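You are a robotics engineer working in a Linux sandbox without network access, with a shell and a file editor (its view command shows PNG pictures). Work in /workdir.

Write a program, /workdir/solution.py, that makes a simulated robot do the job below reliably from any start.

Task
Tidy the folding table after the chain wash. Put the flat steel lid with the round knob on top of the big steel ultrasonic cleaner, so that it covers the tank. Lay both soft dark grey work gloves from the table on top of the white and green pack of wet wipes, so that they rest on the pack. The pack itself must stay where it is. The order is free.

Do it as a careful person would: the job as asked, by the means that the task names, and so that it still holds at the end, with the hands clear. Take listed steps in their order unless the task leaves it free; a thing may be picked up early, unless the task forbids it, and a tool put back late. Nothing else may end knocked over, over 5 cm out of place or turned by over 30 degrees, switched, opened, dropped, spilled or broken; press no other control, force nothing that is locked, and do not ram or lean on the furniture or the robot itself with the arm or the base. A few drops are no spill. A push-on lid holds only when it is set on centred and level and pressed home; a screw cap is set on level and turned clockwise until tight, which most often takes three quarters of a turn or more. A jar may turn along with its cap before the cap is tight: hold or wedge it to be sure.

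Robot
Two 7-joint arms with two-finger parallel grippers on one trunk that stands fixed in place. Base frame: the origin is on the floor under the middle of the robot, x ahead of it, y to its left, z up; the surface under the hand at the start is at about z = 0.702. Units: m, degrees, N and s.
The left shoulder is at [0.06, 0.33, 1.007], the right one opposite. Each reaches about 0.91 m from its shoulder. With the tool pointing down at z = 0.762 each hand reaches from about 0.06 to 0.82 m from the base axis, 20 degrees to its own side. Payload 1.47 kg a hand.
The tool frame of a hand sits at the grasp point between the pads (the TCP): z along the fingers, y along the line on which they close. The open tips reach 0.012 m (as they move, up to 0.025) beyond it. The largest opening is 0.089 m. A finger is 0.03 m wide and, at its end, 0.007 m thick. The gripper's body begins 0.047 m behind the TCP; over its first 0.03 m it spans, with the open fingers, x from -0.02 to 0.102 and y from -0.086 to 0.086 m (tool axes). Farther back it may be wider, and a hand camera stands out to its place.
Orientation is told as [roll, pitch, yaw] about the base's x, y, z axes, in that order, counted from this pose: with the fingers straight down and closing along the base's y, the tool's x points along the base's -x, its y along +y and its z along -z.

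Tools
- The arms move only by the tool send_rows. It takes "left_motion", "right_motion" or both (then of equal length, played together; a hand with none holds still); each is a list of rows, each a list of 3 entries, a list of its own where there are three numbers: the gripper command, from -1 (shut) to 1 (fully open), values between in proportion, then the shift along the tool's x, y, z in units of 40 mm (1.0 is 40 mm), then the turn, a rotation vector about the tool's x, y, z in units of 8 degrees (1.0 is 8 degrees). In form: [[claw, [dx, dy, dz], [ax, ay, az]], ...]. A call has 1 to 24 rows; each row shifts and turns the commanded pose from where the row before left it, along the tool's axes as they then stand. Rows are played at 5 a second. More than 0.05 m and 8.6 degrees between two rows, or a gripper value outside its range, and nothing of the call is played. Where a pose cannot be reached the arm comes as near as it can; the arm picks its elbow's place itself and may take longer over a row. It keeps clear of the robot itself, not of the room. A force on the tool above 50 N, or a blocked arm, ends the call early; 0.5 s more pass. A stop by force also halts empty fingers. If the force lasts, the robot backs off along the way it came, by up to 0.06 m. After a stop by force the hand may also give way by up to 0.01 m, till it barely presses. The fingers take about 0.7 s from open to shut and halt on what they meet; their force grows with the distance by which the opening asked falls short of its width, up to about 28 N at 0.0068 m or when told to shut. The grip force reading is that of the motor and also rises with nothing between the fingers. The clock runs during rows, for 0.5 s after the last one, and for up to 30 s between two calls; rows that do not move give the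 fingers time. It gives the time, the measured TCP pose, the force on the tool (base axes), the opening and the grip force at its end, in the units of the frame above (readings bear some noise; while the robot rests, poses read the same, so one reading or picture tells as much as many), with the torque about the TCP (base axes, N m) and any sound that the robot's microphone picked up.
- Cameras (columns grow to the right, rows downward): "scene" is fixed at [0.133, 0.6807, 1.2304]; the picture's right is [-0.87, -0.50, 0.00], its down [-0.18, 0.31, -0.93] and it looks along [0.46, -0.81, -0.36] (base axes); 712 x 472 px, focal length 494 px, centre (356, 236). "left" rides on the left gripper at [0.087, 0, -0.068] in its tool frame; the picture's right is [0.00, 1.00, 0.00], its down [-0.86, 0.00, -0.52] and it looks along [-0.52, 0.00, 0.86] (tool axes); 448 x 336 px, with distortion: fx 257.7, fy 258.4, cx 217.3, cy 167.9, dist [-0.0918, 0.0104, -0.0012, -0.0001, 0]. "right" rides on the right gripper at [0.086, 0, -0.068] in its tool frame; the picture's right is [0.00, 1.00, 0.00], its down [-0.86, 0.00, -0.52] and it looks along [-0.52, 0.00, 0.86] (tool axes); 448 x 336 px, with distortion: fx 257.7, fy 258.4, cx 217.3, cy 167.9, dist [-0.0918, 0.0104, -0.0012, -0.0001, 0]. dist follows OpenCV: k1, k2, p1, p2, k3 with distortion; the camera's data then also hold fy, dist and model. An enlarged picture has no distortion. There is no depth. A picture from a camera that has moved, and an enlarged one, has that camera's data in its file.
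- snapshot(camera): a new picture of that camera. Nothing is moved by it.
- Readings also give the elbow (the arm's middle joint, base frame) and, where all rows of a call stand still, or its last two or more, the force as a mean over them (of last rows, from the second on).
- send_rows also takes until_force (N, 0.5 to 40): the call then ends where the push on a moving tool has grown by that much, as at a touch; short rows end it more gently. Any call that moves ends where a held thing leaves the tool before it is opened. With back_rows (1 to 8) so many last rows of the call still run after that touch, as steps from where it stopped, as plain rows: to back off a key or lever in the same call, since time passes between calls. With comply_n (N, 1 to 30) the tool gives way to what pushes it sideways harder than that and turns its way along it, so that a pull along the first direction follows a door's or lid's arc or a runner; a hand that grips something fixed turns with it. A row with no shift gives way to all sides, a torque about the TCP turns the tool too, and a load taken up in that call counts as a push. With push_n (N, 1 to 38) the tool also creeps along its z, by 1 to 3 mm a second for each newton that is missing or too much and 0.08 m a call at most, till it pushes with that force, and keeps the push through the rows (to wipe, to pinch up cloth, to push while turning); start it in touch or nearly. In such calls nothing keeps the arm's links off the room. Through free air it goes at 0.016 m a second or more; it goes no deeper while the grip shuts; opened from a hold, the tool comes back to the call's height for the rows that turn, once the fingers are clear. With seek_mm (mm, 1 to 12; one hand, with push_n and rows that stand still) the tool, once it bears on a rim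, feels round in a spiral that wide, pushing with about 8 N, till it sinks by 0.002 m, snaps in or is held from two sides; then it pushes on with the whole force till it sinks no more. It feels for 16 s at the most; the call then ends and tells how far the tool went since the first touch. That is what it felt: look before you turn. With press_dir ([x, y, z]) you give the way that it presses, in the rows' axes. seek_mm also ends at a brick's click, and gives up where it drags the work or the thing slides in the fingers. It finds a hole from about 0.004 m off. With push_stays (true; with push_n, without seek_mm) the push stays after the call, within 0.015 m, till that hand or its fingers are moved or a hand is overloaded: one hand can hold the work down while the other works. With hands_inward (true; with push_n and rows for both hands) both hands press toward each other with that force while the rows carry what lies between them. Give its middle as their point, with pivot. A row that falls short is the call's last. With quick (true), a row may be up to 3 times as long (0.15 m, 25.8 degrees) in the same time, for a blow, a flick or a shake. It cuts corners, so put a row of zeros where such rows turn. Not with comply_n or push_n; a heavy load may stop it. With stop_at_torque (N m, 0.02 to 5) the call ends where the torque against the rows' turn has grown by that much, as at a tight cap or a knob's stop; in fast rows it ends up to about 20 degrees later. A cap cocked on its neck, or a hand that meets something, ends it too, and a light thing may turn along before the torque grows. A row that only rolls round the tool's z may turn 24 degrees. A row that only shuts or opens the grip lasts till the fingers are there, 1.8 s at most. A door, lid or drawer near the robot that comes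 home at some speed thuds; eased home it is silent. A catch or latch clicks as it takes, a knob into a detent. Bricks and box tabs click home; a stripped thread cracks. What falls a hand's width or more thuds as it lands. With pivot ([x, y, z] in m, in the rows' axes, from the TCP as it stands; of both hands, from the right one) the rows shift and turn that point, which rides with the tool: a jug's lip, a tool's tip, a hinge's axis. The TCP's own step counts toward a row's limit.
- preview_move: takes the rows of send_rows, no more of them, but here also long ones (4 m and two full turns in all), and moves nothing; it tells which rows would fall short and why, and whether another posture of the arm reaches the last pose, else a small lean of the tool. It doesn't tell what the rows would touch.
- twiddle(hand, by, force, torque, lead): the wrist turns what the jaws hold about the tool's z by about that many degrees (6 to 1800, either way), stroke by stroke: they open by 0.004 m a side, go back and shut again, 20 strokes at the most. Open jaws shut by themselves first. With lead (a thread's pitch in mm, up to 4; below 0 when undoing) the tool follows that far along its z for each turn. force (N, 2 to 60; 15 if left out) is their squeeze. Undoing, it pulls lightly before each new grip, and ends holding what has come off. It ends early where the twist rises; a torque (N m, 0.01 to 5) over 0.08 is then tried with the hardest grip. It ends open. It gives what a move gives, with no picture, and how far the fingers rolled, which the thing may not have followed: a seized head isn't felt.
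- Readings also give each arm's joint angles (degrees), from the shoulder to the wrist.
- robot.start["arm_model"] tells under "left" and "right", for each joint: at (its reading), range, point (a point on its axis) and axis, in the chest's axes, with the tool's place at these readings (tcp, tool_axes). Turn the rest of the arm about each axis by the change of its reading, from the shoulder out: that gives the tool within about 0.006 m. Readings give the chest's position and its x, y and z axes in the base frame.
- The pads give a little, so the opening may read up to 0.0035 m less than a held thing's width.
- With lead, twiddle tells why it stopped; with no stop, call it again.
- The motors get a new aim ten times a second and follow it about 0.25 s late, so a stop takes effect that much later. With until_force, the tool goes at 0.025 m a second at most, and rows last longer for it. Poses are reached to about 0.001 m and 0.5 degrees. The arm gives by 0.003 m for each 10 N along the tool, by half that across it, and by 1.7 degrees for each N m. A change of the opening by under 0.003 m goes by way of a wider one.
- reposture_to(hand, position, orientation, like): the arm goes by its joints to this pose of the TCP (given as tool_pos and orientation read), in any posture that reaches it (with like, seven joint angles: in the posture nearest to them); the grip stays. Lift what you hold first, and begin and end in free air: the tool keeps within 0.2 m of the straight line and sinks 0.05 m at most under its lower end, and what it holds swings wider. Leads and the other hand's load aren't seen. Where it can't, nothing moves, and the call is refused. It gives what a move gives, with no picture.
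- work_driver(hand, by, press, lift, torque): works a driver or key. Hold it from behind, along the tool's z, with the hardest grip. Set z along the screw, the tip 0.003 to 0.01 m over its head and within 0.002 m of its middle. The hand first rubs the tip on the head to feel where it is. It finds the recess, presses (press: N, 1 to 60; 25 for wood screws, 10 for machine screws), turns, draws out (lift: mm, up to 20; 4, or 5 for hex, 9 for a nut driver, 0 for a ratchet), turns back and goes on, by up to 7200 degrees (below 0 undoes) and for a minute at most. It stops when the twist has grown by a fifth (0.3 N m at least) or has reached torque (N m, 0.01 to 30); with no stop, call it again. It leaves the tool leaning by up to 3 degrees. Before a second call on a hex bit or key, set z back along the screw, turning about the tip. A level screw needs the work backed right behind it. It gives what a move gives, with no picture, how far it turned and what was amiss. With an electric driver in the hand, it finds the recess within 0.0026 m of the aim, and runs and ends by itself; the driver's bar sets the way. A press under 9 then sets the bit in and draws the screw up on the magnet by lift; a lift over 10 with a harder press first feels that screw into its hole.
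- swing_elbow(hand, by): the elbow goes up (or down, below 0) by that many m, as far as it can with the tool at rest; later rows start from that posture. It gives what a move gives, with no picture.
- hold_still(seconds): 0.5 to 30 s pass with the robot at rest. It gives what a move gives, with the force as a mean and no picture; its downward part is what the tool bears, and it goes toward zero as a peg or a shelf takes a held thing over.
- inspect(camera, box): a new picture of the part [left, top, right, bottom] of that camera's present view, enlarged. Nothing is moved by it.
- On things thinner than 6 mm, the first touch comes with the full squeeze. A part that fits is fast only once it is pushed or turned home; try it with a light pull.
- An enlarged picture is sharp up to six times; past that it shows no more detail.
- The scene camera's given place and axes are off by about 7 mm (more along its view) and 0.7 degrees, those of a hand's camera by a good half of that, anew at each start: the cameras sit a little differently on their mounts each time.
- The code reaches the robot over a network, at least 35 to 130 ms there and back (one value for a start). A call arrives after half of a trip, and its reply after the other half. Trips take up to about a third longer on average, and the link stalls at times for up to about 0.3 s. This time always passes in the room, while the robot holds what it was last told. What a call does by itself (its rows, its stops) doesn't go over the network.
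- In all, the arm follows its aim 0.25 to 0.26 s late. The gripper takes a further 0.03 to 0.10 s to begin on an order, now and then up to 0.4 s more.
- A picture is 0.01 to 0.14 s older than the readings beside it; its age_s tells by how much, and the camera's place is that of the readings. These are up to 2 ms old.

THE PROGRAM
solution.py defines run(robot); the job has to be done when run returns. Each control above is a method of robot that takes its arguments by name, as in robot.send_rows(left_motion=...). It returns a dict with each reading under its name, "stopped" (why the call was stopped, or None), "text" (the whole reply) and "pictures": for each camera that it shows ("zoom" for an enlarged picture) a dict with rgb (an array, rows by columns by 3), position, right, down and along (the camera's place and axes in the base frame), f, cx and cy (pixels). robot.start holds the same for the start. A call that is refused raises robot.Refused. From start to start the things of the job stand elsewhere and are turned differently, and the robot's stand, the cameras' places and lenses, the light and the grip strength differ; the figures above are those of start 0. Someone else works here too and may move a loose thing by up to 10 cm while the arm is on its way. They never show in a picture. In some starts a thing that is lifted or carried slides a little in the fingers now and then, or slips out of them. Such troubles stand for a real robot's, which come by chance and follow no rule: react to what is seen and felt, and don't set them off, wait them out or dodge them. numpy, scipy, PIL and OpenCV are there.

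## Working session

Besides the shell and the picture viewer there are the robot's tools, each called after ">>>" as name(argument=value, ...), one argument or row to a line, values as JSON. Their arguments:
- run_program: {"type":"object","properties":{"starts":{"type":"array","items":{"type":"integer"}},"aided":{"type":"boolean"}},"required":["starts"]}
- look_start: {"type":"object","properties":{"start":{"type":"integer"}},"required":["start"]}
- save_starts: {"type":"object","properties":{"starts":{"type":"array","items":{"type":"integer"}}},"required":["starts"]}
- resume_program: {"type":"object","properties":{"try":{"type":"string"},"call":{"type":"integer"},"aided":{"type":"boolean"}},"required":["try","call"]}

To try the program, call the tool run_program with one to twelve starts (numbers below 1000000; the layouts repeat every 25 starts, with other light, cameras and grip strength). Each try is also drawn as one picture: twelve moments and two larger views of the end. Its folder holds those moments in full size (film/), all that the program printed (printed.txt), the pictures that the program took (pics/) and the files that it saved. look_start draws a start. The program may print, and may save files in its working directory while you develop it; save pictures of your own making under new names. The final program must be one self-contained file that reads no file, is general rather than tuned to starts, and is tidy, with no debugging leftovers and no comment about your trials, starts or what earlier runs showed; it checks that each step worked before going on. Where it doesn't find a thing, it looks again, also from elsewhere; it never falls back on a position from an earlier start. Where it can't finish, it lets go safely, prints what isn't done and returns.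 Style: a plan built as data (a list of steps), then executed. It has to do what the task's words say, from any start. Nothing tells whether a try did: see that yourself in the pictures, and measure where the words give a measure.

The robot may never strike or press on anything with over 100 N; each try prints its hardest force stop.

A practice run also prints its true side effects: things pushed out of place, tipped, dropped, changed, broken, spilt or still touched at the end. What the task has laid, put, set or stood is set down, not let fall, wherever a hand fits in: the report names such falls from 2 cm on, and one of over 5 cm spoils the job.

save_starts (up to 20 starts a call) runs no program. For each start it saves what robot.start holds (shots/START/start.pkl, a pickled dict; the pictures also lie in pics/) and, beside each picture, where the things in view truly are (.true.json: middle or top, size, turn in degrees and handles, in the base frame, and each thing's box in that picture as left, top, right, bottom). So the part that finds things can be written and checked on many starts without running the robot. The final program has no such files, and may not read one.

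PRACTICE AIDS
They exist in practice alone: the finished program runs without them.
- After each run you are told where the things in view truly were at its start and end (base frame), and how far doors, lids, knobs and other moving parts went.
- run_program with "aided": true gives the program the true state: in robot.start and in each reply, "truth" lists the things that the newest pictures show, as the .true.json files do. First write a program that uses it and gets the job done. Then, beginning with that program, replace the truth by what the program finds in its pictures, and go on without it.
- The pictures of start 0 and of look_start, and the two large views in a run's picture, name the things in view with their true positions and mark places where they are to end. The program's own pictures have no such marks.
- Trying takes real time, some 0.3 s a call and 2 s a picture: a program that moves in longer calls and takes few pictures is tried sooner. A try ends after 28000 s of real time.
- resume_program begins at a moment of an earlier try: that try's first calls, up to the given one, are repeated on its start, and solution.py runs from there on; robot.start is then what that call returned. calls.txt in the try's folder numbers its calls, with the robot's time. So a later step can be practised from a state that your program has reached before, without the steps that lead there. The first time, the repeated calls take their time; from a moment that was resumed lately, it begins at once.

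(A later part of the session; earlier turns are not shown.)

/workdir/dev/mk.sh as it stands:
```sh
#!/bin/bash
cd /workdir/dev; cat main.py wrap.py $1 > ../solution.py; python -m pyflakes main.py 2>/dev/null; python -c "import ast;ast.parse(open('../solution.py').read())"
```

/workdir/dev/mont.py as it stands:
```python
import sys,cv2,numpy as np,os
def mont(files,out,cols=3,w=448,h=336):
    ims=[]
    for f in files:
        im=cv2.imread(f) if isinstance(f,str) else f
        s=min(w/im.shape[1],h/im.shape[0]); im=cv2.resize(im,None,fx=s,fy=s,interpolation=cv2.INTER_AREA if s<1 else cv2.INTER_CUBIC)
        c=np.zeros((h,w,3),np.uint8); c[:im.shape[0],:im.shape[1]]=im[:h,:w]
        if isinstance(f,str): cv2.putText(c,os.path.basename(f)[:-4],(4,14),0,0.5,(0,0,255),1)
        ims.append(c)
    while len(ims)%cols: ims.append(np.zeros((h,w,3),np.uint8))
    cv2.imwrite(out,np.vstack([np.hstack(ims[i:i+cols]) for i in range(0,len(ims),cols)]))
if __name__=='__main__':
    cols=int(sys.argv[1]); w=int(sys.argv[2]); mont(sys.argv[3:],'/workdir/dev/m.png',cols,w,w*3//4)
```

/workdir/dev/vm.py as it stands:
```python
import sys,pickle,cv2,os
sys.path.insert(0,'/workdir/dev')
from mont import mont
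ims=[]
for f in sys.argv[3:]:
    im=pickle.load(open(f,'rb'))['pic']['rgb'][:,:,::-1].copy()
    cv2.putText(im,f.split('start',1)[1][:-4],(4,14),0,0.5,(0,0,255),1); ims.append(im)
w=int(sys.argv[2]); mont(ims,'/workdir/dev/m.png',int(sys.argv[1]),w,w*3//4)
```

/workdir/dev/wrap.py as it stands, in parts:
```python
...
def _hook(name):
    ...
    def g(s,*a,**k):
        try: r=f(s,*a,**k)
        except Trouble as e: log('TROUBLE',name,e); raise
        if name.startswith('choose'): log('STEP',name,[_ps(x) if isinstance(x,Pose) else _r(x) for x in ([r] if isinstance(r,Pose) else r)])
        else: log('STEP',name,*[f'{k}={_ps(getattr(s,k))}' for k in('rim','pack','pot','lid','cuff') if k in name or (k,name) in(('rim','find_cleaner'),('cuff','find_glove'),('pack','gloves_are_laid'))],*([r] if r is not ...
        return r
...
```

```bash
cd /workdir/dev && sed -n 420,780p main.py
```

```text
    for glove in sorted(found, key=lambda glove: -likeness(view, glove)):
        apart = [np.linalg.norm(np.cross(glove.at - view.eye, other.at - view.eye))
                 / np.linalg.norm(other.at - view.eye) for other in gloves]
        plausible = TABLE_Z < glove.at[2] < PACK_Z + 0.06 and min(apart, default=1) > 0.035
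        if plausible and shows_print(view, glove, LEAST_LIKENESS):
            gloves.append(glove)
    return sorted(gloves, key=lambda glove: -glove.at[2])


def match_trim(view, cuff):
    """Centre a cuff's pose on its orange trim; None where the trim does not show."""
    rgb, seen, points = view.plan(cuff.at, 0.06, 0.001)
    red, green, blue = np.moveaxis(rgb, -1, 0)
    hue = (green - blue) / np.maximum(red - blue, 1)
    local = cuff.into(points[seen & (red > 1.4 * blue) & (red > blue + 40) & (hue > 0.2) & (hue < 0.68)])
    middle = np.zeros(3)
    for depth in 0.015, 0.007:
        trim = local[np.all(np.abs(local - middle)[:, :2] < [depth, 0.048], axis=1)]
        if len(trim) < 100:
            return None
        middle[0] = np.median(trim[:, 0])
    low, high = np.percentile(trim[:, 1], [2, 98])
    if high - low < 0.6 * CUFF_WIDTH:
        return None
    middle[1] = np.clip(0, *sorted([low + CUFF_WIDTH / 2, high - CUFF_WIDTH / 2]))
    return Pose(cuff.out(middle), cuff.axes)


def is_lid(view, pose, least=0.6):
    """Whether both the flange and the dome under the knob show where `pose` has them."""
    flange, share = support(view, FLANGE_EDGES, pose)
    return flange > least and share > 0.15 and support(view, DOME_EDGES, pose)[0] > 0.3


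def spot_lid(view):
    """The lid on the table, on the cleaner, or resting on something between the two."""
    for z in LID_Z, RIM_Z, LID_Z + 0.04, PACK_Z + 0.01:
        if view.eye[2] > z + 0.15:
            rough = match_outline(view, FLANGE_EDGES, view.middle(z), 0.4)[1]
            for slack in 0.01, 0.03:
                pose = fit_outline([view], LID_EDGES, rough, FREE, slack)[0]
                if is_lid(view, pose) and support(view, FLANGE_EDGES, pose)[1] > 0.6:
                    return pose
    return None


def spot_rim(view):
    rough = match_outline(view, RIM_EDGES, view.middle(RIM_Z), 0.35)[1]
    pose = fit_outline([view], RIM_EDGES, rough)[0]
    good, share = support(view, RIM_EDGES, pose)
    return pose if good > 0.5 and share > 0.6 else None


def spot_pack(view):
    score, pose = match_pack(view, view.middle(PACK_Z), 0.38)
    return pose if score > 0.6 else None


def spot_pot(view):
    score, pose = match_pot(view, view.middle(POT_Z), 0.3)
    return pose if score > 0.45 else None


# ---------------------------------------------------------------------- arms

class Trouble(Exception):
    """A step did not go as planned."""


class Arm:
    def __init__(self, robot, side):
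        self.robot, self.side = robot, side
        self.sign = 1 if side == "left" else -1
        self.shoulder = np.array([0.06, 0.33 * self.sign, 1.007])
        self.parking = Pose(np.array([0.33, 0.4 * self.sign, 1.13]), lean(0, 15))
        self.reading = robot.start
        self.opening = FULL_OPENING
        self.mount = np.zeros(6)
        self.let_go()

    def let_go(self):
        self.taken_from, self.load = None, np.empty((0, 3))

    @property
    def pose(self):
        turn = Rotation.from_euler("xyz", self.reading[self.side + "_orientation"], degrees=True)
        return Pose(np.array(self.reading[self.side + "_tool_pos"]), turn.as_matrix() @ np.diag([-1.0, 1.0, -1.0]))

    @property
    def width(self):
        return self.reading[self.side + "_gripper_width"]

    @property
    def lift(self):
        """The force with which something pushes the tool up."""
        return self.reading[self.side + "_ft_force"][2]

    def is_parked(self):
        return np.linalg.norm(self.pose.at - self.parking.at) < 0.02

    def azimuth(self, pose):
        """The camera's bearing, counted the way round that this wrist can turn from its rest."""
        return wrap(pose.yaw + 20 * self.sign) - 20 * self.sign

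    def twist(self, pose):
        return abs(self.azimuth(pose) - bearing(pose.at - self.shoulder))

    def reaches(self, pose):
        x, y, z = pose.into(self.shoulder)
        return math.hypot(z + 0.247, math.hypot(x, y) - 0.076) < 0.632

    def path(self, goals, step=0.04):
        """Poses, one for each row, that lead through the goals."""
        poses, start = [], self.pose
        for goal in goals:
            first, turn = self.azimuth(start), self.azimuth(goal) - self.azimuth(start)
            tilt = about_z(-first) @ start.axes
            swing = Rotation.from_matrix(about_z(-first - turn) @ goal.axes @ tilt.T).as_rotvec(degrees=True)
            count = math.ceil(max(np.linalg.norm(goal.at - start.at) / step, math.hypot(turn, *swing) / 7, 1))
            for t in np.arange(1, count + 1) / count:
                axes = about_z(first + t * turn) @ Rotation.from_rotvec(t * swing, degrees=True).as_matrix() @ tilt
                poses.append(Pose(start.at + t * (goal.at - start.at), axes))
            start = goal
        return poses

    def play(self, poses, openings=None, **options):
        """Send poses as rows; tell whether they ended at a touch that was asked for."""
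        openings = [self.opening] * len(poses) if openings is None else openings
        self.opening = openings[-1]
        for first in range(0, len(poses), 24):
            rows, here = [], self.pose
            for pose, opening in zip(poses[first:first + 24], openings[first:]):
                step = here.inverse().carrying(pose)
                turn = Rotation.from_matrix(step.axes).as_rotvec(degrees=True)
                rows.append([2 * opening / FULL_OPENING - 1, (step.at / 0.04).tolist(), (turn / 8).tolist()])
                here = pose
            try:
                self.reading = self.robot.send_rows(**{self.side + "_motion": rows}, **options)
            except self.robot.Refused as refusal:
                raise Trouble(f"a move was refused: {refusal}") from refusal
            stopped = self.reading["stopped"]
            if stopped and "as much as was asked" in stopped:
                return True
            if stopped:
                raise Trouble(stopped)
        return False

    def move(self, *goals, step=0.04):
        self.play(self.path(goals, step))
        if np.linalg.norm(self.pose.at - goals[-1].at) > 0.02:
            raise Trouble(f"the {self.side} hand fell short of its goal")

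    def feel(self, goal, force=4.0, step=0.003):
        """Creep toward a goal; tell whether something was touched on the way."""
        return self.play(self.path([goal], step), until_force=force)

    def grip(self, opening):
        self.play([self.pose] * 4, [opening] * 4)

    def release(self, opening):
        """Open gently, so that what was squeezed does not spring away."""
        self.let_go()
        count = max(2, int((opening - self.width) / 0.01))
        openings = np.linspace(self.width, opening, count + 1)[1:].tolist() + [opening] * 2
        self.play([self.pose] * len(openings), openings)

    def rest(self, seconds):
        self.reading = self.robot.hold_still(seconds=seconds)

    def look(self):
        picture = self.robot.snapshot(camera=self.side)["pictures"][self.side]
        return View(picture, self.pose, self.width, self.mount)


class Block(namedtuple("Block", "top half radius")):
    """An upright obstacle: the pose of its top, half its sides, and a radius added all round."""

    def gap(self, points):
        local = self.top.into(points)
        beyond = np.abs(local[..., :2]) - self.half
        aside = np.linalg.norm(np.maximum(beyond, 0), axis=-1) + np.minimum(beyond.max(axis=-1), 0) - self.radius
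        above = local[..., 2]
        return np.min(np.hypot(np.maximum(aside, 0), np.maximum(above, 0)) + np.minimum(np.maximum(aside, above), 0))


def routes(start, goal):
    """Ways from one pose to another, the shortest and lowest first."""
    yield [goal]
    for z in sorted([start.at[2], goal.at[2], *np.arange(0.86, 1.2, 0.06)]):
        up, over = (pose.shifted(max(0.0, z - pose.at[2]) * UP) for pose in (start, goal))
        inboard = np.array([0.36, (start.at[1] + goal.at[1]) / 2, z])
        yield [over, goal]
        yield [up, over, goal]
        yield [up, Pose(inboard, goal.axes), over, goal]
        yield [up, Pose(inboard, start.axes), Pose(inboard, goal.axes), over, goal]


# ------------------------------------------------------------------- the job

CAMERA = np.array([0.087, 0, -0.068])
LOOKOUTS = {"left": [(0.5, 0.15), (0.65, 0.3), (0.4, -0.05), (0.4, 0.35), (0.6, -0.05)],
            "right": [(0.5, -0.35), (0.5, -0.05), (0.7, -0.35), (0.35, -0.45), (0.7, 0.0)]}
KNOB_OPENING = 0.055
CUFF_DEPTH = 0.036                          # from the trim to where the fingers take the cuff
CUFF_LEEWAY = [(0, 0), (0, -0.003), (0, 0.003), (-4, 0), (4, 0)]    # turn of the hand and its shift aside
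FOLDED_CUFF = (0.0095, 0.0168)              # opening at which the fingers hold a cuff that has arched up
LID_LOAD = grid(0.163, 0.086, 0.0407) - 0.009 * UP
GLOVE_LOAD = np.array([(x, y, -drop * x) for x in (0.1, 0.2) for y in (-0.045, 0.045) for drop in (0, 0.55)])


class Job:
    """The steps of the job, and what they have found out about the table."""

    def __init__(self, robot):
        self.left, self.right = Arm(robot, "left"), Arm(robot, "right")
        self.rim = self.pack = self.pot = None
        self.lid = self.seat = self.held_lid = None
        self.glove = self.cuff = None
        self.laid, self.beside = [], []
        self.blocked_grips = []
        self.skew = 0.0                     # of the hand against the glove that it holds
        self.sway = -1                      # the side toward which the next pinch sweeps, if both are free

    # Getting about

    def obstacles(self):
        blocks = []
        if self.rim:
            blocks.append(Block(self.rim, (0.165, 0.09), 0))
        if self.pack:
            blocks.append(Block(self.pack.shifted(-0.005 * UP), PACK_HALF, 0))
        if self.pot:
            blocks += [Block(self.pot.shifted(rise * UP), (0, 0), radius)
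                       for rise, radius in ((-0.025, 0.108), (0.01, 0.094), (0.3, 0.055))]
        return blocks + [Block(glove, (0.11, 0.042), 0) for glove in self.laid + self.beside]

    def gap(self, poses, body):
        """The least distance between the obstacles and a body, given in tool axes, at any of the poses."""
        points = np.vstack([pose.out(body) for pose in poses])
        return min([1.0] + [block.gap(points) for block in self.obstacles()])

    def travel(self, arm, goal, step=0.04):
        """Go to a pose by the lowest route that keeps hand and load clear."""
        start = arm.pose
        body = np.vstack([hand_points(max(arm.opening, arm.width)), arm.load])
        at_ends = self.gap([start, goal], body) - 0.002
        best = (min(0.005, at_ends), None)
        for route in routes(start, goal):
            if all(map(arm.reaches, route[:-1])):
                gap = self.gap(arm.path(route, 0.015), body)
                if gap > best[0]:
                    best = (gap, route)
                if gap > min(0.025, at_ends):
                    break
        if best[1] is None:
            raise Trouble(f"there is no clear way for the {arm.side} hand")
        arm.move(*best[1], step=step)

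    def look_at(self, arm, target, azimuth=0.0, distance=0.42, tilt=21):
        """Take a picture of a place, from straight above it or as near to that as the arm gets."""
        sight = np.array([-math.sin(math.radians(21)), 0, math.cos(math.radians(21))])
        for turn, farther, extra in product((0, -25, 25, -50, 50, -90, 90, 180), (0, 0.06), range(0, 35, 5)):
            axes = lean(azimuth + turn, tilt + extra)
            pose = Pose(target - axes @ (CAMERA + (distance + farther) * sight), axes)
            if arm.reaches(pose) and arm.twist(pose) < 150 and self.gap([pose], hand_points(FULL_OPENING)) > 0.02:
                arm.opening = FULL_OPENING
                self.travel(arm, pose)
                return arm.look()
        raise Trouble(f"the {arm.side} camera cannot get a view")

    def search(self, arm, spot, name, z, near=()):
        """Look for a thing from where the hand is, then from one lookout after another."""
        found = spot(arm.look())
        for place in [*near, *LOOKOUTS[arm.side]]:
            if found is None:
                found = spot(self.look_at(arm, np.r_[place[:2], z], distance=0.45, tilt=21 + 80 * (z - TABLE_Z)))
        if found is None:
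            raise Trouble(f"{name} is nowhere to be seen")
        return found

    def park(self, arm):
        arm.opening = FULL_OPENING
        self.travel(arm, arm.parking)

    def recover(self, arm):
        """Set down what the hand still holds where it came from, let go and rise."""
        arm.rest(1.5)
        if arm.taken_from and arm.width > 0.002:
            if np.linalg.norm((arm.pose.at - arm.taken_from.at)[:2]) > 0.02:
                self.travel(arm, arm.taken_from.shifted(0.1 * UP), step=0.03)
            arm.move(arm.taken_from.shifted(min(0.06, arm.pose.at[2] - arm.taken_from.at[2]) * UP), step=0.02)
            arm.feel(arm.taken_from.shifted(0.003 * UP), force=3.5)
        arm.let_go()
        wide = FULL_OPENING if arm is self.left else KNOB_OPENING
        if 0.002 < arm.width < wide - 0.003:
            arm.release(wide)
        rise = min(0.12, 1.05 - arm.pose.at[2])
        if rise > 0:
            arm.move(arm.pose.shifted(rise * UP), step=0.02)

    # Taking stock

    def find_pack(self):
        self.pack = self.search(self.left, spot_pack, "the pack of wipes", PACK_Z)

    def calibrate_right_camera(self):
        """The lid, seen from three sides, shows how the camera sits on its mount."""
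        lid = self.search(self.right, spot_lid, "the lid", LID_Z)
        views = [self.look_at(self.right, lid.at, azimuth, tilt=tilt) for azimuth, tilt in ((130, 5), (50, 15), (-30, 30))]
        lid, mount = fit_outline(views, LID_EDGES, lid._replace(at=np.r_[lid.at[:2], LID_Z], axes=about_z(lid.yaw)),
                                 slack=0.014, calibrate=True)
        for view in views:
            view.mount = mount
        if not all(is_lid(view, lid, 0.75) for view in views):
            raise Trouble("the views of the lid do not agree")
        self.lid, self.right.mount = lid, mount

    def find_cleaner(self):
        ahead = [(0.72, 0.0), (0.72, -0.15), (0.72, 0.15)]
        self.rim = self.search(self.right, spot_rim, "the cleaner", RIM_Z, ahead)
        rim = spot_rim(self.view_of_tank(self.right))
        if rim is None or np.linalg.norm(rim.at - self.rim.at) > 0.015:
            self.rim = None
            raise Trouble("the views of the cleaner do not agree")
        self.rim = rim

    def view_of_tank(self, arm):
        return self.look_at(arm, self.rim.at, -15 * arm.sign, 0.31, 42)

    def calibrate_left_camera(self):
        """The top of the cleaner, whose place the right camera has measured, does the same for the left camera."""
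        covered = self.lid is not None and np.linalg.norm(self.lid.at - self.rim.at) < 0.02
        edges, known = (LID_EDGES, self.lid) if covered else (RIM_EDGES, self.rim)
        views = [self.look_at(self.left, known.at, azimuth, 0.33, 42) for azimuth in (-45, 5)]
        known, mount = fit_outline(views, edges, known, KNOWN, slack=0.014, calibrate=True)
        for view in views:
            view.mount = mount
        if not all(support(view, edges, known)[0] > 0.6 for view in views):
            raise Trouble("the left camera does not see the cleaner where the right one did")
        self.left.mount = mount

    def find_pot(self):
        rough = self.search(self.left, spot_pot, "the pot", POT_Z, [self.rim.at + [-0.1, 0.25, 0]])
        self.pot = rough
        self.pot = spot_pot(self.look_at(self.left, rough.at, 0, 0.36, 40)) or rough

    # The lid

    def seats(self):
        return [Pose.level(*self.rim.at + 0.001 * UP, self.rim.yaw + turn) for turn in (0, 180)]

    def find_lid(self):
        rough = self.search(self.right, spot_lid, "the lid", LID_Z, [self.lid.at] if self.lid else [])
        on_cleaner = rough.at[2] > RIM_Z - 0.05
        view = self.view_of_tank(self.right) if on_cleaner else self.look_at(self.right, rough.at, 0, 0.38)
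        self.lid = self.follow_lid(view, rough, FREE, 0.012)

    @staticmethod
    def follow_lid(view, expected, spread, slack=0.008):
        lid = fit_outline([view], LID_EDGES, expected, spread, slack)[0]
        if not is_lid(view, lid):
```

```bash
cd /workdir/dev && sed -n 780,1135p main.py
```

```text
        if not is_lid(view, lid):
            raise Trouble("the lid is not where it was")
        return lid

    def choose_knob_grip(self):
        """The most upright grip, in the lid's axes, with which the hand reaches both the lid and the cleaner."""
        arm, options = self.right, []
        for turn, seat in product(range(0, 360, 5), self.seats()):
            for tilt in range(16, 48, 2):
                grip = Pose(KNOB + 0.012 * UP - 0.004 * heading(turn), lean(turn, tilt))
                take, put = self.lid.carrying(grip), seat.carrying(grip)
                if max(arm.twist(take), arm.twist(put)) > 140:
                    break
                if all(arm.reaches(end.shifted(rise * UP)) for end in (put, take) for rise in (0.06, 0)):
                    crowding = max(0.0, 0.025 - self.gap([take], hand_points(KNOB_OPENING)))
                    options.append((tilt + 0.15 * arm.twist(take) + 0.03 * arm.twist(put) + 1500 * crowding, grip, seat))
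                    break
        if not options:
            raise Trouble("the lid is out of reach")
        return min(options, key=lambda option: option[0])[1:]

    def grasp_lid(self):
        arm = self.right
        grip, self.seat = self.choose_knob_grip()
        arm.opening = KNOB_OPENING
        self.travel(arm, self.lid.carrying(grip).shifted(0.06 * UP))
        self.lid = self.follow_lid(arm.look(), self.lid, NEAR)
        grasp = self.lid.carrying(grip)
        arm.move(grasp.shifted(0.035 * UP), step=0.02)
        arm.feel(grasp)
        self.lid = self.follow_lid(arm.look(), self.lid, NEAR)
        if np.linalg.norm(self.lid.carrying(grip).at - arm.pose.at) > 0.005:
            raise Trouble("the fingers are not round the knob")
        arm.grip(0)
        self.check_knob_held()
        self.held_lid = arm.pose.inverse().carrying(self.lid)
        arm.taken_from, arm.load = arm.pose, self.held_lid.out(LID_LOAD)

    def check_knob_held(self):
        if abs(self.right.width - KNOB_WIDTH) > 0.007:
            raise Trouble("the knob is not between the fingers")

    def place_for_hand(self, rise):
        """See how the lid now sits in the fingers; give the hand's pose that holds it `rise` above its seat."""
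        self.check_knob_held()
        arm = self.right
        view, expected = arm.look(), arm.pose.carrying(self.held_lid)
        for slack in 0.005, 0.012, 0.025:
            lid = fit_outline([view], LID_EDGES, expected, HELD, slack)[0]
            if support(view, FLANGE_EDGES, lid)[0] > 0.7:
                self.held_lid = arm.pose.inverse().carrying(lid)
                return self.seat.shifted(rise * UP).carrying(self.held_lid.inverse())
        raise Trouble("the lid has shifted too far in the fingers")

    def carry_lid(self):
        arm = self.right
        arm.move(arm.pose.shifted(0.04 * UP), step=0.015)
        goal = self.place_for_hand(0.04)
        arm.move(arm.pose.shifted(np.clip(goal.at[2] - arm.pose.at[2], 0, 0.15) * UP), step=0.03)
        self.travel(arm, goal, step=0.03)

    def seat_lid(self):
        arm = self.right
        arm.move(self.place_for_hand(0.017), step=0.008)
        home = self.place_for_hand(0.0)
        arm.move(home.shifted(0.015 * UP), step=0.005)
        arm.feel(home.shifted(-0.005 * UP), step=0.0015)
        for radius in 0.003, 0.0055:
            if arm.pose.at[2] > home.at[2] + 0.002:
                self.ease_in(radius)
        arm.release(KNOB_OPENING)
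        arm.move(arm.pose.shifted(0.04 * UP - 0.03 * arm.pose.axes[:, 2]), step=0.02)

    def ease_in(self, radius):
        """Circle under a light push till the lid's recess drops into the tank."""
        here = self.right.pose
        circle = [here.nudged(np.r_[radius * min(1, k / 12) * heading(52 * k), 0, 0, 6 * radius * math.sin(1.3 * k)])
                  for k in range(21)]
        self.right.play([here, *circle, here, here], push_n=3, comply_n=4, press_dir=(-UP @ here.axes).tolist())

    def lid_is_seated(self, arm):
        if self.held_lid is None:
            return False
        view = self.view_of_tank(arm)
        lid = fit_outline([view], LID_EDGES, self.seat, FREE, 0.012)[0]
        if not is_lid(view, lid):
            return False
        self.lid, offset = lid, self.seat.into(lid.at)
        return np.linalg.norm(offset[:2]) < 0.005 and offset[2] < 0.003 and lid.slope < 1.3

    # The gloves

    def on_pack(self, glove):
        middle = self.pack.into(glove.out([0.01, 0, 0]))
        return middle[2] > -0.005 and bool(np.all(np.abs(middle[:2]) < PACK_HALF - [0.06, 0.022]))

    def gloves_are_laid(self):
        """Look down on the pack and the table round it. One glove may hide the other's print."""
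        view = self.look_at(self.left, self.pack.at, 0, 0.33)
        gloves = match_gloves(view)
        score, pack = match_pack(view, self.pack.at, 0.25)
        covered = any(glove.at[2] > PACK_Z - 0.02 for glove in gloves)
        if score > 0.6 and not covered or score > 0.45 and np.linalg.norm(pack.at - self.pack.at) > 0.02:
            self.pack = pack
        self.laid = [glove for glove in gloves if self.on_pack(glove)]
        if len(gloves) == len(self.laid) == 1:
            return gloves[0].at[2] > PACK_Z + 1.85 * GLOVE_THICKNESS or covered_share(view, self.pack) > 0.7
        return len(self.laid) >= 2

    def spot_loose_glove(self, view):
        return next((glove for glove in match_gloves(view) if not self.on_pack(glove)), None)

    def find_glove(self):
        """Two close views of the print give a glove's place, height and slope, and its trim gives the cuff."""
        arm, views = self.left, []
        near = [self.glove.at] if self.glove else []
        glove = self.search(arm, self.spot_loose_glove, "a glove that is not on the pack", TABLE_Z, near)
        for distance, tilt in (0.27, 28), (0.23, 2):
            views.append(self.look_at(arm, glove.out([-0.045, 0, 0]), glove.yaw, distance, tilt))
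            gloves = match_gloves(views[-1])
            close = [seen for seen in gloves if np.linalg.norm(seen.at - glove.at) < 0.06]
            if not close:
                raise Trouble("the glove is not where it was")
            glove = close[0]
        self.beside = [other for other in gloves if other is not glove and other.at[2] > glove.at[2] - 0.008]
        glove = fit_print(views, glove)
        sloping = fit_print(views, glove, tilting=True)
        self.glove = glove = sloping if sloping.slope > 10 else glove
        if not all(shows_print(view, glove, LEAST_LIKENESS) for view in views):
            raise Trouble("the views of the glove do not agree")
        cuff = Pose(glove.out([-CUFF_TO_PRINT, 0, 0]), glove.axes)
        self.cuff = match_trim(views[-1], cuff) or cuff

    def choose_cuff_grip(self, cuff):
        """The hand's pose across a cuff that stays clearest of the things round it, and its gap to them.

        On the bare table the front corners of the finger tips must get right down, or the cuff will not arch up.
        """
        arm, body, options = self.left, hand_points(FULL_OPENING), []
        on_table = cuff.at[2] < TABLE_Z + 1.4 * GLOVE_THICKNESS
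        depths, tilts = ((0, 0.004), (0, -5)) if on_table else ((0, -0.003, -0.006), (0, -5, 5, 9))
        for depth, (turn, aside), tilt in product(depths, CUFF_LEEWAY, tilts):
            axes = cuff.axes @ lean(turn, tilt)
            tips = cuff.out([CUFF_DEPTH + depth, aside, -GLOVE_THICKNESS])
            tips[2] = max(tips[2], TABLE_Z) + 0.014 * math.sin(math.radians(abs(tilt)))
            pose = Pose(tips - tip_reach(FULL_OPENING) * axes[:, 2], axes)
            if arm.reaches(pose) and arm.reaches(pose.shifted(0.09 * UP)) and arm.twist(pose) < 165:
                gap = self.gap([pose.shifted(0.008 * UP), pose.shifted(0.04 * UP)], body[body[:, 2] > 0])
                gap = min(gap, self.gap([pose, pose.shifted(0.04 * UP)], body[body[:, 2] <= 0]))
                repeats = sum(np.linalg.norm(pose.out(body) - other.out(body), axis=1).max() < 0.015
                              for other in self.blocked_grips)
                merit = (min(gap, 0.007) - 0.0006 * abs(turn) - 0.0003 * abs(tilt) - 0.4 * abs(depth)
                         - 0.6 * abs(aside) - 0.004 * repeats)
                options.append((merit, pose, gap))
        if not options:
            raise Trouble("the glove is out of reach")
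        return max(options, key=lambda option: option[0])[1:]

    def choose_drag(self):
        """The pose of the shut hand on the wrist of the glove, and the shortest shift that frees the cuff."""
        arm, cuff, options = self.left, self.cuff, []
        shut, wide = hand_points(0), hand_points(FULL_OPENING)
        wrist = np.r_[cuff.out([CUFF_DEPTH, 0, 0])[:2], TABLE_Z + 0.013]
        back = grid(0.07, 0.04, 0.02) + [0.065, 0, 0]
        for distance, way in product((0.03, 0.05, 0.07, 0.09, 0.12), range(90, 271, 15)):
            shift = distance * heading(cuff.yaw + way)
            room = min(0.015, self.gap([Pose(wrist + shift, lean(cuff.yaw + turn, 0)) for turn in (-8, 8)], wide))
            rubbing = min(0.0, self.gap([cuff.shifted(shift)], back) + 0.005)
            straying = max(0.0, np.linalg.norm((cuff.out([0.1, 0, 0]) + shift - self.rim.at)[:2]) - 0.4)
            merit = room + 0.5 * rubbing - 0.2 * straying - 0.08 * distance
            for turn in 0, -45, 45, -90, 90:
                axes = lean(cuff.yaw + turn, 0)
                pose = Pose(cuff.out([0.05, 0, 0]) - tip_reach(0) * axes[:, 2], axes)
                ends = [pose.shifted(-0.005 * UP), pose.shifted(shift - 0.005 * UP), pose.shifted(0.06 * UP)]
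                if all(map(arm.reaches, ends)) and arm.twist(pose) < 150:
                    crowding = min(0.0, self.gap(ends, shut) - 0.01)
                    options.append((merit + 2 * crowding - 1e-5 * abs(turn), pose, shift))
        if not options:
            raise Trouble("the glove is out of reach")
        return max(options, key=lambda option: option[0])[1:]

    def make_room(self):
        """Where the open hand does not fit round the cuff, drag the glove to a freer place with shut finger tips."""
        arm = self.left
        for _ in range(2):
            if self.choose_cuff_grip(self.cuff)[1] > 0.003 and len(self.blocked_grips) < 2:
                return
            contact, shift = self.choose_drag()
            arm.grip(0)
            self.travel(arm, contact.shifted(0.03 * UP), step=0.025)
            arm.move(contact.shifted(0.008 * UP), step=0.008)
            if not arm.feel(contact.shifted(-0.012 * UP), force=2, step=0.001):
                raise Trouble("the glove is not where it was")
            here = arm.pose
            arm.play([here, here, *arm.path([here.shifted(shift)], 0.005)], push_n=5)
            arm.move(arm.pose.shifted(0.06 * UP), step=0.02)
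            self.blocked_grips = []
            self.find_glove()

    def straddle_cuff(self):
        """Lower the open fingers to both sides of the cuff. From there the print gives its height exactly."""
        arm = self.left
        grasp, gap = self.choose_cuff_grip(self.cuff)
        if gap < -0.005:
            raise Trouble("the glove lies too close to other things")
        arm.opening = FULL_OPENING
        self.travel(arm, grasp.shifted(0.04 * UP), step=0.025)
        arm.feel(grasp.shifted(0.007 * UP), force=2.5)
        view = arm.look()
        glove = fit_print([view], self.glove)
        shift = glove.at - self.glove.at
        if not shows_print(view, glove, 0.45) or np.any(np.abs(shift) > [0.007, 0.007, 0.011]):
            raise Trouble("the glove is not where it was")
        bottom = self.cuff.out([CUFF_DEPTH, 0, -GLOVE_THICKNESS])[2]
        on_table = bottom + shift[2] < TABLE_Z + 0.005
        goal = grasp.shifted(((TABLE_Z if on_table else bottom + shift[2]) - max(bottom, TABLE_Z)) * UP)
        arm.feel(goal.shifted(-0.004 * on_table * UP), force=2.5, step=0.0015)
        if arm.pose.at[2] > goal.at[2] + 0.004 + 0.001 * len(self.blocked_grips):
            self.blocked_grips.append(grasp)
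            raise Trouble("the fingers met something above the cuff")
        self.skew = wrap(grasp.yaw - glove.yaw)

    def choose_sweep(self):
        """How far the hand moves aside as it shuts: one finger rests, the other sweeps the cuff away from things."""
        start, options = self.left.pose, []
        rooms = [min(0.06, self.gap([start.shifted(-GLOVE_THICKNESS * UP)], finger_points(FULL_OPENING, side)))
                 for side in (-1, 1)]
        side = np.sign(rooms[1] - rooms[0] + 0.01 * self.sway)
        for share in 1.0, 0.75, 0.5, 0.25, 0.0:
            end = start.shifted(start.axes @ [0, 0.038 * side * share, -0.02])
            options.append((min(0.005, self.gap([end], hand_points(0.012))) + 0.001 * share, side * share))
        return max(options)[1]

    def pinch_cuff(self):
        """Shut the fingers with their tips level. The grip is sound if the cuff arches up between the pads."""
        arm = self.left
        start, sweep = arm.pose, self.choose_sweep()
        openings = [0.08, 0.072, 0.064, 0.056, 0.046, 0.035, 0.024, 0.012, 0, 0, 0]
        arm.play([start.shifted(start.axes @ [0, sweep * (FULL_OPENING - max(opening, 0.012)) / 2,
                                              tip_reach(FULL_OPENING) - tip_reach(opening)])
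                  for opening in openings], openings)
        if not FOLDED_CUFF[0] < arm.width < FOLDED_CUFF[1] or arm.lift > 9:
            self.sway *= -1
            raise Trouble("the cuff has not arched up between the fingers")
        arm.taken_from, arm.load = arm.pose, GLOVE_LOAD @ lean(0, 8)

    def lift_glove(self):
        arm = self.left
        for rise in 0.025, 0.055:
            arm.move(arm.pose.shifted(rise * UP), step=0.018)
            if arm.width < 0.007:
                raise Trouble("the cuff is sliding out of the fingers")
        self.blocked_grips, self.beside = [], []

    def beds(self, end, side):
        """Poses of the hand that lay a glove on one half of the pack, each with its cost and the glove's middle."""
        arm, body, options = self.left, hand_points(FULL_OPENING), []
        along = Pose.level(*self.pack.at, self.pack.yaw + end)
        for aside, tilt in product(np.arange(0.04, -0.02, -0.005), (15, 8)):
            start, middle = along.out([[-0.118, side * aside, 0], [-0.008, side * (0.022 + 0.2 * aside), 0]])
            bed = Pose.level(*start, bearing(middle - start))
            pose = Pose(bed.out([CUFF_DEPTH - 0.004, 0, 0.0265]), lean(bed.yaw + self.skew, tilt))
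            if arm.reaches(pose) and arm.reaches(pose.shifted(0.12 * UP)) and arm.twist(pose) < 150:
                crowding = max(0.0, 0.014 - self.gap([pose.shifted(0.05 * UP)], body))
                options.append((4 * crowding + 0.5 * (0.04 - aside) + 0.0002 * (15 - tilt), pose, middle))
        return options

    def choose_bed(self):
        """The first glove takes the more cramped half, so that the second one has room beside it."""
        halves = {(end, side): self.beds(end, side) for end, side in product((0, 180), (-1, 1))}
        options = []
        for (end, side), beds in halves.items():
            other_half = min([0.05] + [bed[0] for bed in halves[end, -side]])
            for cost, pose, middle in beds:
                cost += 0.00005 * abs(self.left.azimuth(pose) - self.left.azimuth(self.left.pose))
                for glove in self.laid:
                    apart = abs((self.pack.into(glove.at) - self.pack.into(middle))[1])
                    cost += 1.5 * max(0.0, 0.06 - apart) + 0.01 * (abs(wrap(glove.yaw - pose.yaw)) > 90)
                options.append((cost if self.laid else cost + 2 * other_half + 0.001 * side, pose))
        if not options:
            raise Trouble("the pack is out of reach")
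        return min(options, key=lambda option: option[0])[1]

    def lay_glove(self):
        arm = self.left
        release = self.choose_bed()
        self.travel(arm, release.shifted(0.11 * UP), step=0.03)
        arm.move(release.shifted(0.05 * UP), step=0.02)
        if arm.feel(release, force=2.5):
            arm.move(arm.pose.shifted(0.004 * UP), step=0.002)
        if arm.width < 0.002:
            raise Trouble("the cuff has slipped out of the fingers")
        arm.release(FULL_OPENING)
        arm.move(arm.pose.shifted(0.09 * UP), step=0.015)


# ------------------------------------------------------------------ the plan

Task = namedtuple("Task", "name arm goal steps tries vital", defaults=[2, False])


def make_plan(job):
    left, right = job.left, job.right
    cover_tank = [job.find_lid, job.grasp_lid, job.carry_lid, job.seat_lid]
    park_left = Task("take the left hand away", left, left.is_parked, [partial(job.park, left)])
    park_right = Task("take the right hand away", right, right.is_parked, [partial(job.park, right)])
    return [
        Task("find the pack", left, lambda: job.pack, [job.find_pack]),
        park_left,
        Task("calibrate the right camera", right, lambda: right.mount.any(), [job.calibrate_right_camera], 3),
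        Task("find the cleaner", right, lambda: job.rim, [job.find_cleaner], 3, vital=True),
        Task("put the lid on the cleaner", right, partial(job.lid_is_seated, right), cover_tank, 7),
        park_right,
        Task("calibrate the left camera", left, lambda: left.mount.any(), [job.calibrate_left_camera]),
        Task("find the pot", left, lambda: job.pot, [job.find_pot]),
        Task("find the pack", left, lambda: job.pack, [job.find_pack], vital=True),
        Task("lay both gloves on the pack", left, job.gloves_are_laid,
             [job.find_glove, job.make_room, job.straddle_cuff, job.pinch_cuff, job.lift_glove, job.lay_glove], 14),
        park_left,
        Task("leave the lid on the cleaner", right, partial(job.lid_is_seated, right), cover_tank, 3),
        park_right,
    ]


def carry_out(job, task):
    """Go through a task's steps till its goal is seen to hold."""
    for tries_left in range(task.tries, -1, -1):
        try:
            if task.goal():
                return True
            for step in task.steps if tries_left else []:
                step()
        except Trouble as trouble:
            print(f"{task.name}: {trouble}")
            try:
                job.recover(task.arm)
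            except Trouble as further:
                print(f"{task.name}: while letting go, {further}")
    return False


def run(robot):
    job = Job(robot)
    plan, undone = make_plan(job), []
    for index, task in enumerate(plan):
        if not carry_out(job, task):
            undone += plan[index:] if task.vital else [task]
            if task.vital:
                break
    if undone:
        print("Not done: " + "; ".join(task.name for task in undone))
    else:
        print("The lid covers the tank and both gloves lie on the pack.")
```

```bash
cd /workdir/dev && python - <<'E'
t=open('wrap.py').read()
t=t.replace("([r] if isinstance(r,Pose) else r)","([r] if isinstance(r,(Pose,float,np.floating)) else r)")
open('wrap.py','w').write(t)
E
./mk.sh; ls ../runs | tail -5
```

```text
029_start12
029_start13
029_start14
029_start2
029_start22
```

>>> run_program(
  starts=[2],
  aided=true,
)

```text
start 2: the program ran to its end; ended at 315 s after 166 calls; force stops 0; side effects: none; picture: runs/030_start2/film.png
truly, at the start (base frame, m): steel lid middle [0.449, -0.467, 0.716], turned 79.0 degrees; cleaner rim top [0.718, -0.061, 0.964], turned -88.0 degrees; work glove middle [0.506, 0.204, 0.726]; wet wipes pack middle [0.521, -0.047, 0.744], turned -88.0 degrees; work glove middle [0.501, 0.212, 0.71]; wire dipping basket middle [0.655, 0.209, 0.97], turned -90.0 degrees; wipes flap middle [0.532, -0.055, 0.791], turned to -0.0 degrees (shut 0.0, open 150.0); time button middle [0.635, -0.125, 0.802], slid to -0.0 (shut 0.0, open 0.002); run button middle [0.634, -0.088, 0.802], slid to -0.0 (shut 0.0, open 0.002); length of bicycle chain middle [0.456, -0.2, 0.705], turned 0.0 degrees; temperature button middle [0.632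, -0.031, 0.802], slid to -0.0 (shut 0.0, open 0.002); dome lid middle [0.655, 0.209, 0.833], turned -90.0 degrees; three chain link middle [0.482, -0.2, 0.705], turned to -0.0 degrees (shut 0.0, open 80.0); twenty-four chain link middle [0.469, -0.247, 0.705], turned to -0.0 degrees (shut 0.0, open 80.0); heat button middle [0.631, 0.007, 0.802], slid to -0.0 (shut 0.0, open 0.002); five chain link middle [0.507, -0.2, 0.705], turned to -0.0 degrees (shut 0.0, open 80.0)
truly, at the end (base frame, m): steel lid middle [0.718, -0.06, 0.969], turned -178.0 degrees; cleaner rim top [0.718, -0.061, 0.964], turned -88.0 degrees; work glove middle [0.542, -0.056, 0.8]; wet wipes pack middle [0.521, -0.047, 0.744], turned -88.0 degrees; work glove middle [0.494, 0.214, 0.71]; wire dipping basket middle [0.655, 0.209, 0.97], turned -90.0 degrees
truly, parts that move: wipes flap turns from 0 (shut) to 150 (open) degrees: -0 at the start, -0 to -0 on the way, -0 at the end; time button slides from 0 (shut) to 2 (open) mm: -0 at the start, -0 to -0 on the way, -0 at the end; run button slides from 0 (shut) to 2 (open) mm: -0 at the start, -0 to -0 on the way, -0 at the end; temperature button slides from 0 (shut) to 2 (open) mm: -0 at the start, -0 to -0 on the way, -0 at the end; three chain link turns from 0 (shut) to 80 (open) degrees: -0 at the start, -0 to -0 on the way, -0 at the end; twenty-four chain link turns from 0 (shut) to 80 (open) degrees: -0 at the start, -0 to -0 on the way, -0 at the end; heat button slides from 0 (shut) to 2 (open) mm: -0 at the start, -0 to -0 on the way, -0 at the end; five chain link turns from 0 (shut) to 80 (open) degrees: -0 at the start, -0 to -0 on the way, -0 at the end
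lay both gloves on the pack: the glove is not where it was
lay both gloves on the pack: the glove is not where it was
lay both gloves on the pack: the glove is not where it was
lay both gloves on the pack: the glove is not where it was
lay both gloves on the pack: the glove is not where it was
lay both gloves on the pack: the glove is not where it was
lay both gloves on the pack: the glove is not where it was
lay both gloves on the pack: the glove is not where it was
lay both gloves on the pack: the glove is not where it was
lay both gloves on the pack: the glove is not where it was
lay both gloves on the pack: the glove is not where it was
lay both gloves on the pack: the glove is not where it was
lay both gloves on the pack: the glove is not where it was
Not done: lay both gloves on the pack
```

```bash
cd /workdir; grep -vE "look_at|pic " runs/030_start2/log.txt | cut -c1-215 | sed -n '/find_pot/,$p' | head -70; ls runs/030_start2 | head -80 | tr '\n' ' '
```

```text
STEP find_pot pot=([654.2, 208.8, 812.0], 0.0, 0.0)
STEP gloves_are_laid pack=([522.2, -47.1, 792.0], -90.0, 0.0) False []
STEP find_glove cuff=([494.0, 99.4, 736.0], 81.9, 0.0)
STEP choose_cuff_grip [([497.9, 127.3, 733.5], 81.9, 9.0), 6.4]
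STEP make_room
STEP choose_cuff_grip [([497.9, 127.3, 733.5], 81.9, 9.0), 6.4]
  straddle_cuff>travel 5 t 101.7 [499.7, 126.3, 774.6] [0.1, 8.6, -97.7] F [-1.1, -0.2, 0.1] w 0.0888  
  straddle_cuff 12 t 104.7 [498.0, 128.3, 738.8] [-0.1, 9.1, -98.2] F [-0.6, 0.0, 0.2] w 0.0888  
  straddle_cuff 5 t 107.3 [497.3, 127.0, 732.8] [-0.1, 9.1, -98.2] F [-0.2, 0.4, 0.9] w 0.0888  
STEP straddle_cuff cuff=([494.0, 99.4, 736.0], 81.9, 0.0)
STEP choose_sweep [-1000.0]
  pinch_cuff 11 t 110.5 [458.3, 131.5, 743.7] [0.2, 9.2, -98.3] F [0.6, -0.6, -0.6] w 0.0132  [('gl', [477, 208, 733], 0.761), ('gl', [494, 214, 710], 0.72)]
STEP pinch_cuff cuff=([494.0, 99.4, 736.0], 81.9, 0.0)
  lift_glove 2 t 111.4 [458.3, 132.7, 771.0] [0.2, 9.1, -98.3] F [-0.1, 0.8, -0.3] w 0.0132  [('gl', [475, 208, 751], 0.789)]
  lift_glove 4 t 112.8 [457.0, 130.3, 824.6] [0.2, 9.1, -98.3] F [-0.4, 0.0, -0.2] w 0.0132  [('gl', [469, 199, 791], 0.842)]
STEP lift_glove
STEP choose_bed [([528.5, -133.8, 818.5], 79.4, 8.0)]
  lay_glove>travel 17 t 117.0 [529.5, -132.9, 929.6] [-0.1, 8.1, -100.4] F [-1.1, 0.0, -0.6] w 0.0132  [('gl', [544, -65, 895], 0.948)]
  lay_glove 4 t 118.4 [530.5, -134.5, 869.0] [0.0, 8.1, -100.3] F [1.0, 0.3, 0.8] w 0.0132  [('gl', [544, -62, 841], 0.887)]
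  lay_glove 17 t 122.4 [527.8, -133.2, 816.5] [0.1, 7.7, -100.8] F [-0.3, 0.0, 0.0] w 0.0132  [('gl', [544, -56, 806], 0.834)]
  lay_glove 9 t 126.1 [528.0, -133.3, 817.0] [0.1, 7.6, -100.8] F [-0.6, -0.6, -0.9] w 0.0884  [('gl', [542, -56, 800], 0.81)]
  lay_glove 6 t 127.9 [527.6, -132.9, 909.0] [0.1, 7.7, -100.9] F [-0.1, 0.4, -0.5] w 0.0884  
STEP lay_glove
STEP gloves_are_laid pack=([522.2, -47.1, 792.0], -90.0, 0.0) False [([12.1, 20.7, 21.2], 167)]
TROUBLE find_glove the glove is not where it was
  recover 7 t 143.6 [455.5, 34.1, 1031.7] [0.4, 27.9, -160.0] F [-0.3, 0.0, 0.6] w 0.0884  
STEP recover
STEP gloves_are_laid pack=([522.2, -47.1, 792.0], -90.0, 0.0) False [([12.9, 20.4, 20.9], 167)]
TROUBLE find_glove the glove is not where it was
  recover 6 t 157.1 [451.6, 31.4, 1034.4] [-0.1, 28.0, -159.1] F [0.1, -0.8, -0.5] w 0.0884  
STEP recover
STEP gloves_are_laid pack=([522.2, -47.1, 792.0], -90.0, 0.0) False [([12.5, 20.1, 20.1], 167)]
TROUBLE find_glove the glove is not where it was
  recover 7 t 170.6 [449.4, 32.4, 1040.2] [0.3, 27.8, -160.5] F [0.2, 0.0, -0.7] w 0.0884  
STEP recover
STEP gloves_are_laid pack=([522.2, -47.1, 792.0], -90.0, 0.0) False [([12.3, 20.5, 20.5], 167)]
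TROUBLE find_glove the glove is not where it was
  recover 6 t 183.8 [449.8, 33.1, 1036.4] [0.2, 28.3, -159.5] F [-0.1, 0.5, -0.8] w 0.0884  
STEP recover
STEP gloves_are_laid pack=([522.2, -47.1, 792.0], -90.0, 0.0) False [([12.1, 20.7, 21.0], 167)]
TROUBLE find_glove the glove is not where it was
  recover 7 t 196.2 [451.9, 31.1, 1039.4] [0.2, 28.0, -158.0] F [0.6, 0.3, 0.0] w 0.0884  
STEP recover
STEP gloves_are_laid pack=([522.2, -47.1, 792.0], -90.0, 0.0) False [([12.3, 20.3, 20.3], 167)]
TROUBLE find_glove the glove is not where it was
  recover 6 t 208.0 [452.6, 32.0, 1036.5] [0.1, 27.7, -158.1] F [0.2, 0.1, -0.2] w 0.0884  
STEP recover
STEP gloves_are_laid pack=([522.2, -47.1, 792.0], -90.0, 0.0) False [([12.8, 20.7, 21.1], 167)]
TROUBLE find_glove the glove is not where it was
  recover 6 t 221.4 [451.5, 28.4, 1036.8] [0.3, 27.9, -158.5] F [0.1, 0.5, 0.1] w 0.0884  
STEP recover
STEP gloves_are_laid pack=([522.2, -47.1, 792.0], -90.0, 0.0) False [([12.1, 20.4, 21.0], 167)]
TROUBLE find_glove the glove is not where it was
  recover 6 t 235.2 [452.0, 34.0, 1034.3] [-0.1, 28.1, -158.5] F [-0.9, 0.6, -1.1] w 0.0884  
STEP recover
STEP gloves_are_laid pack=([522.2, -47.1, 792.0], -90.0, 0.0) False [([12.4, 20.8, 21.8], 167)]
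TROUBLE find_glove the glove is not where it was
  recover 7 t 249.6 [453.8, 29.6, 1036.6] [0.1, 27.9, -158.3] F [-1.0, -0.4, -0.1] w 0.0884  
STEP recover
STEP gloves_are_laid pack=([522.2, -47.1, 792.0], -90.0, 0.0) False [([12.9, 21.1, 20.9], 167)]
TROUBLE find_glove the glove is not where it was
  recover 6 t 263.3 [450.9, 36.2, 1033.2] [0.3, 28.1, -159.0] F [0.3, -0.6, 0.0] w 0.0884  
STEP recover
STEP gloves_are_laid pack=([522.2, -47.1, 792.0], -90.0, 0.0) False [([12.4, 20.5, 20.9], 167)]
TROUBLE find_glove the glove is not where it was
  recover 6 t 276.8 [452.2, 32.6, 1035.5] [0.2, 28.3, -158.7] F [0.5, -0.1, -0.4] w 0.0884  
STEP recover
STEP gloves_are_laid pack=([522.2, -47.1, 792.0], -90.0, 0.0) False [([12.6, 20.9, 21.2], 167)]
TROUBLE find_glove the glove is not where it was
  recover 6 t 289.3 [450.9, 32.6, 1035.8] [0.2, 28.0, -159.5] F [0.4, -0.1, 0.6] w 0.0884  
calls.txt film film.png log.txt pics printed.txt solution.py v01_find_pack.pkl v02_calibrate_right_camera.pkl v03_calibrate_right_camera.pkl v04_calibrate_right_camera.pkl v05_calibrate_right_camera.pkl v06_find_cleaner.pkl v07_find_cleaner.pkl v08_find_cleaner.pkl v09_find_lid.pkl v10_find_lid.pkl v11_find_lid.pkl v12_grasp_lid.pkl v13_grasp_lid.pkl v14_carry_lid.pkl v15_seat_lid.pkl v16_seat_lid.pkl v17_lid_is_seated.pkl v18_calibrate_left_camera.pkl v19_calibrate_left_camera.pkl v20_find_pot.pkl v21_find_pot.pkl v22_find_pot.pkl v23_gloves_are_laid.pkl v24_find_glove.pkl v25_find_glove.pkl v26_find_glove.pkl v27_straddle_cuff.pkl v28_gloves_are_laid.pkl v29_find_glove.pkl v30_find_glove.pkl v31_gloves_are_laid.pkl v32_find_glove.pkl v33_find_glove.pkl v34_gloves_are_laid.pkl v35_find_glove.pkl v36_find_glove.pkl v37_gloves_are_laid.pkl v38_find_glove.pkl v39_find_glove.pkl v40_gloves_are_laid.pkl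 v41_find_glove.pkl v42_find_glove.pkl v43_gloves_are_laid.pkl v44_find_glove.pkl v45_find_glove.pkl v46_gloves_are_laid.pkl v47_find_glove.pkl v48_find_glove.pkl v49_gloves_are_laid.pkl v50_find_glove.pkl v51_find_glove.pkl v52_gloves_are_laid.pkl v53_find_glove.pkl v54_find_glove.pkl v55_gloves_are_laid.pkl v56_find_glove.pkl v57_find_glove.pkl v58_gloves_are_laid.pkl v59_find_glove.pkl v60_find_glove.pkl v61_gloves_are_laid.pkl v62_find_glove.pkl v63_find_glove.pkl v64_gloves_are_laid.pkl v65_find_glove.pkl v66_find_glove.pkl v67_gloves_are_laid.pkl v68_lid_is_seated.pkl 
```

```bash
cd /workdir/dev; R=/workdir/runs/030_start2; python vm.py 3 448 $R/v28_gloves_are_laid.pkl $R/v29_find_glove.pkl $R/v30_find_glove.pkl $R/v25_find_glove.pkl $R/v26_find_glove.pkl $R/v33_find_glove.pkl; cat load.py
```

```text
import pickle,glob,sys,json,cv2,numpy as np
sys.path.insert(0,'/workdir/dev')
from mont import mont
def RR(rpy):
    from scipy.spatial.transform import Rotation
    return Rotation.from_euler('xyz',rpy,degrees=True).as_matrix()@np.diag([-1.,1.,-1.])
def ld(M,f,mount=None):
    d=pickle.load(open(f,'rb')); h=d['cam']; r=d['read']
    v=M.View(d['pic'],M.Pose(np.array(r[h+'_tool_pos']),RR(r[h+'_orientation'])),r[h+'_gripper_width'],d.get('mount',np.zeros(6)) if mount is None else mount)
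    v.truth=d.get('truth',[]); v.tag=d['tag']; v.read=r; v.cam=h; v.file=f
    return v
def tr(v,name): return [t for t in v.truth if t['name']==name]
def draw(v,edges=None,pose=None,s=2):
    im=v.rgb[:,:,::-1].astype(np.uint8).copy(); im[v.clear==0]=im[v.clear==0]//2+np.array([60,0,0],np.uint8)
    im=cv2.resize(im,None,fx=s,fy=s,interpolation=cv2.INTER_CUBIC)
    if edges is not None:
        for u in v.pixels(pose.out(edges[:,:3])):
            cv2.circle(im,tuple(((u+.5)*s-.5).round().astype(int).tolist()),1,(0,0,255),-1)
    return im
```

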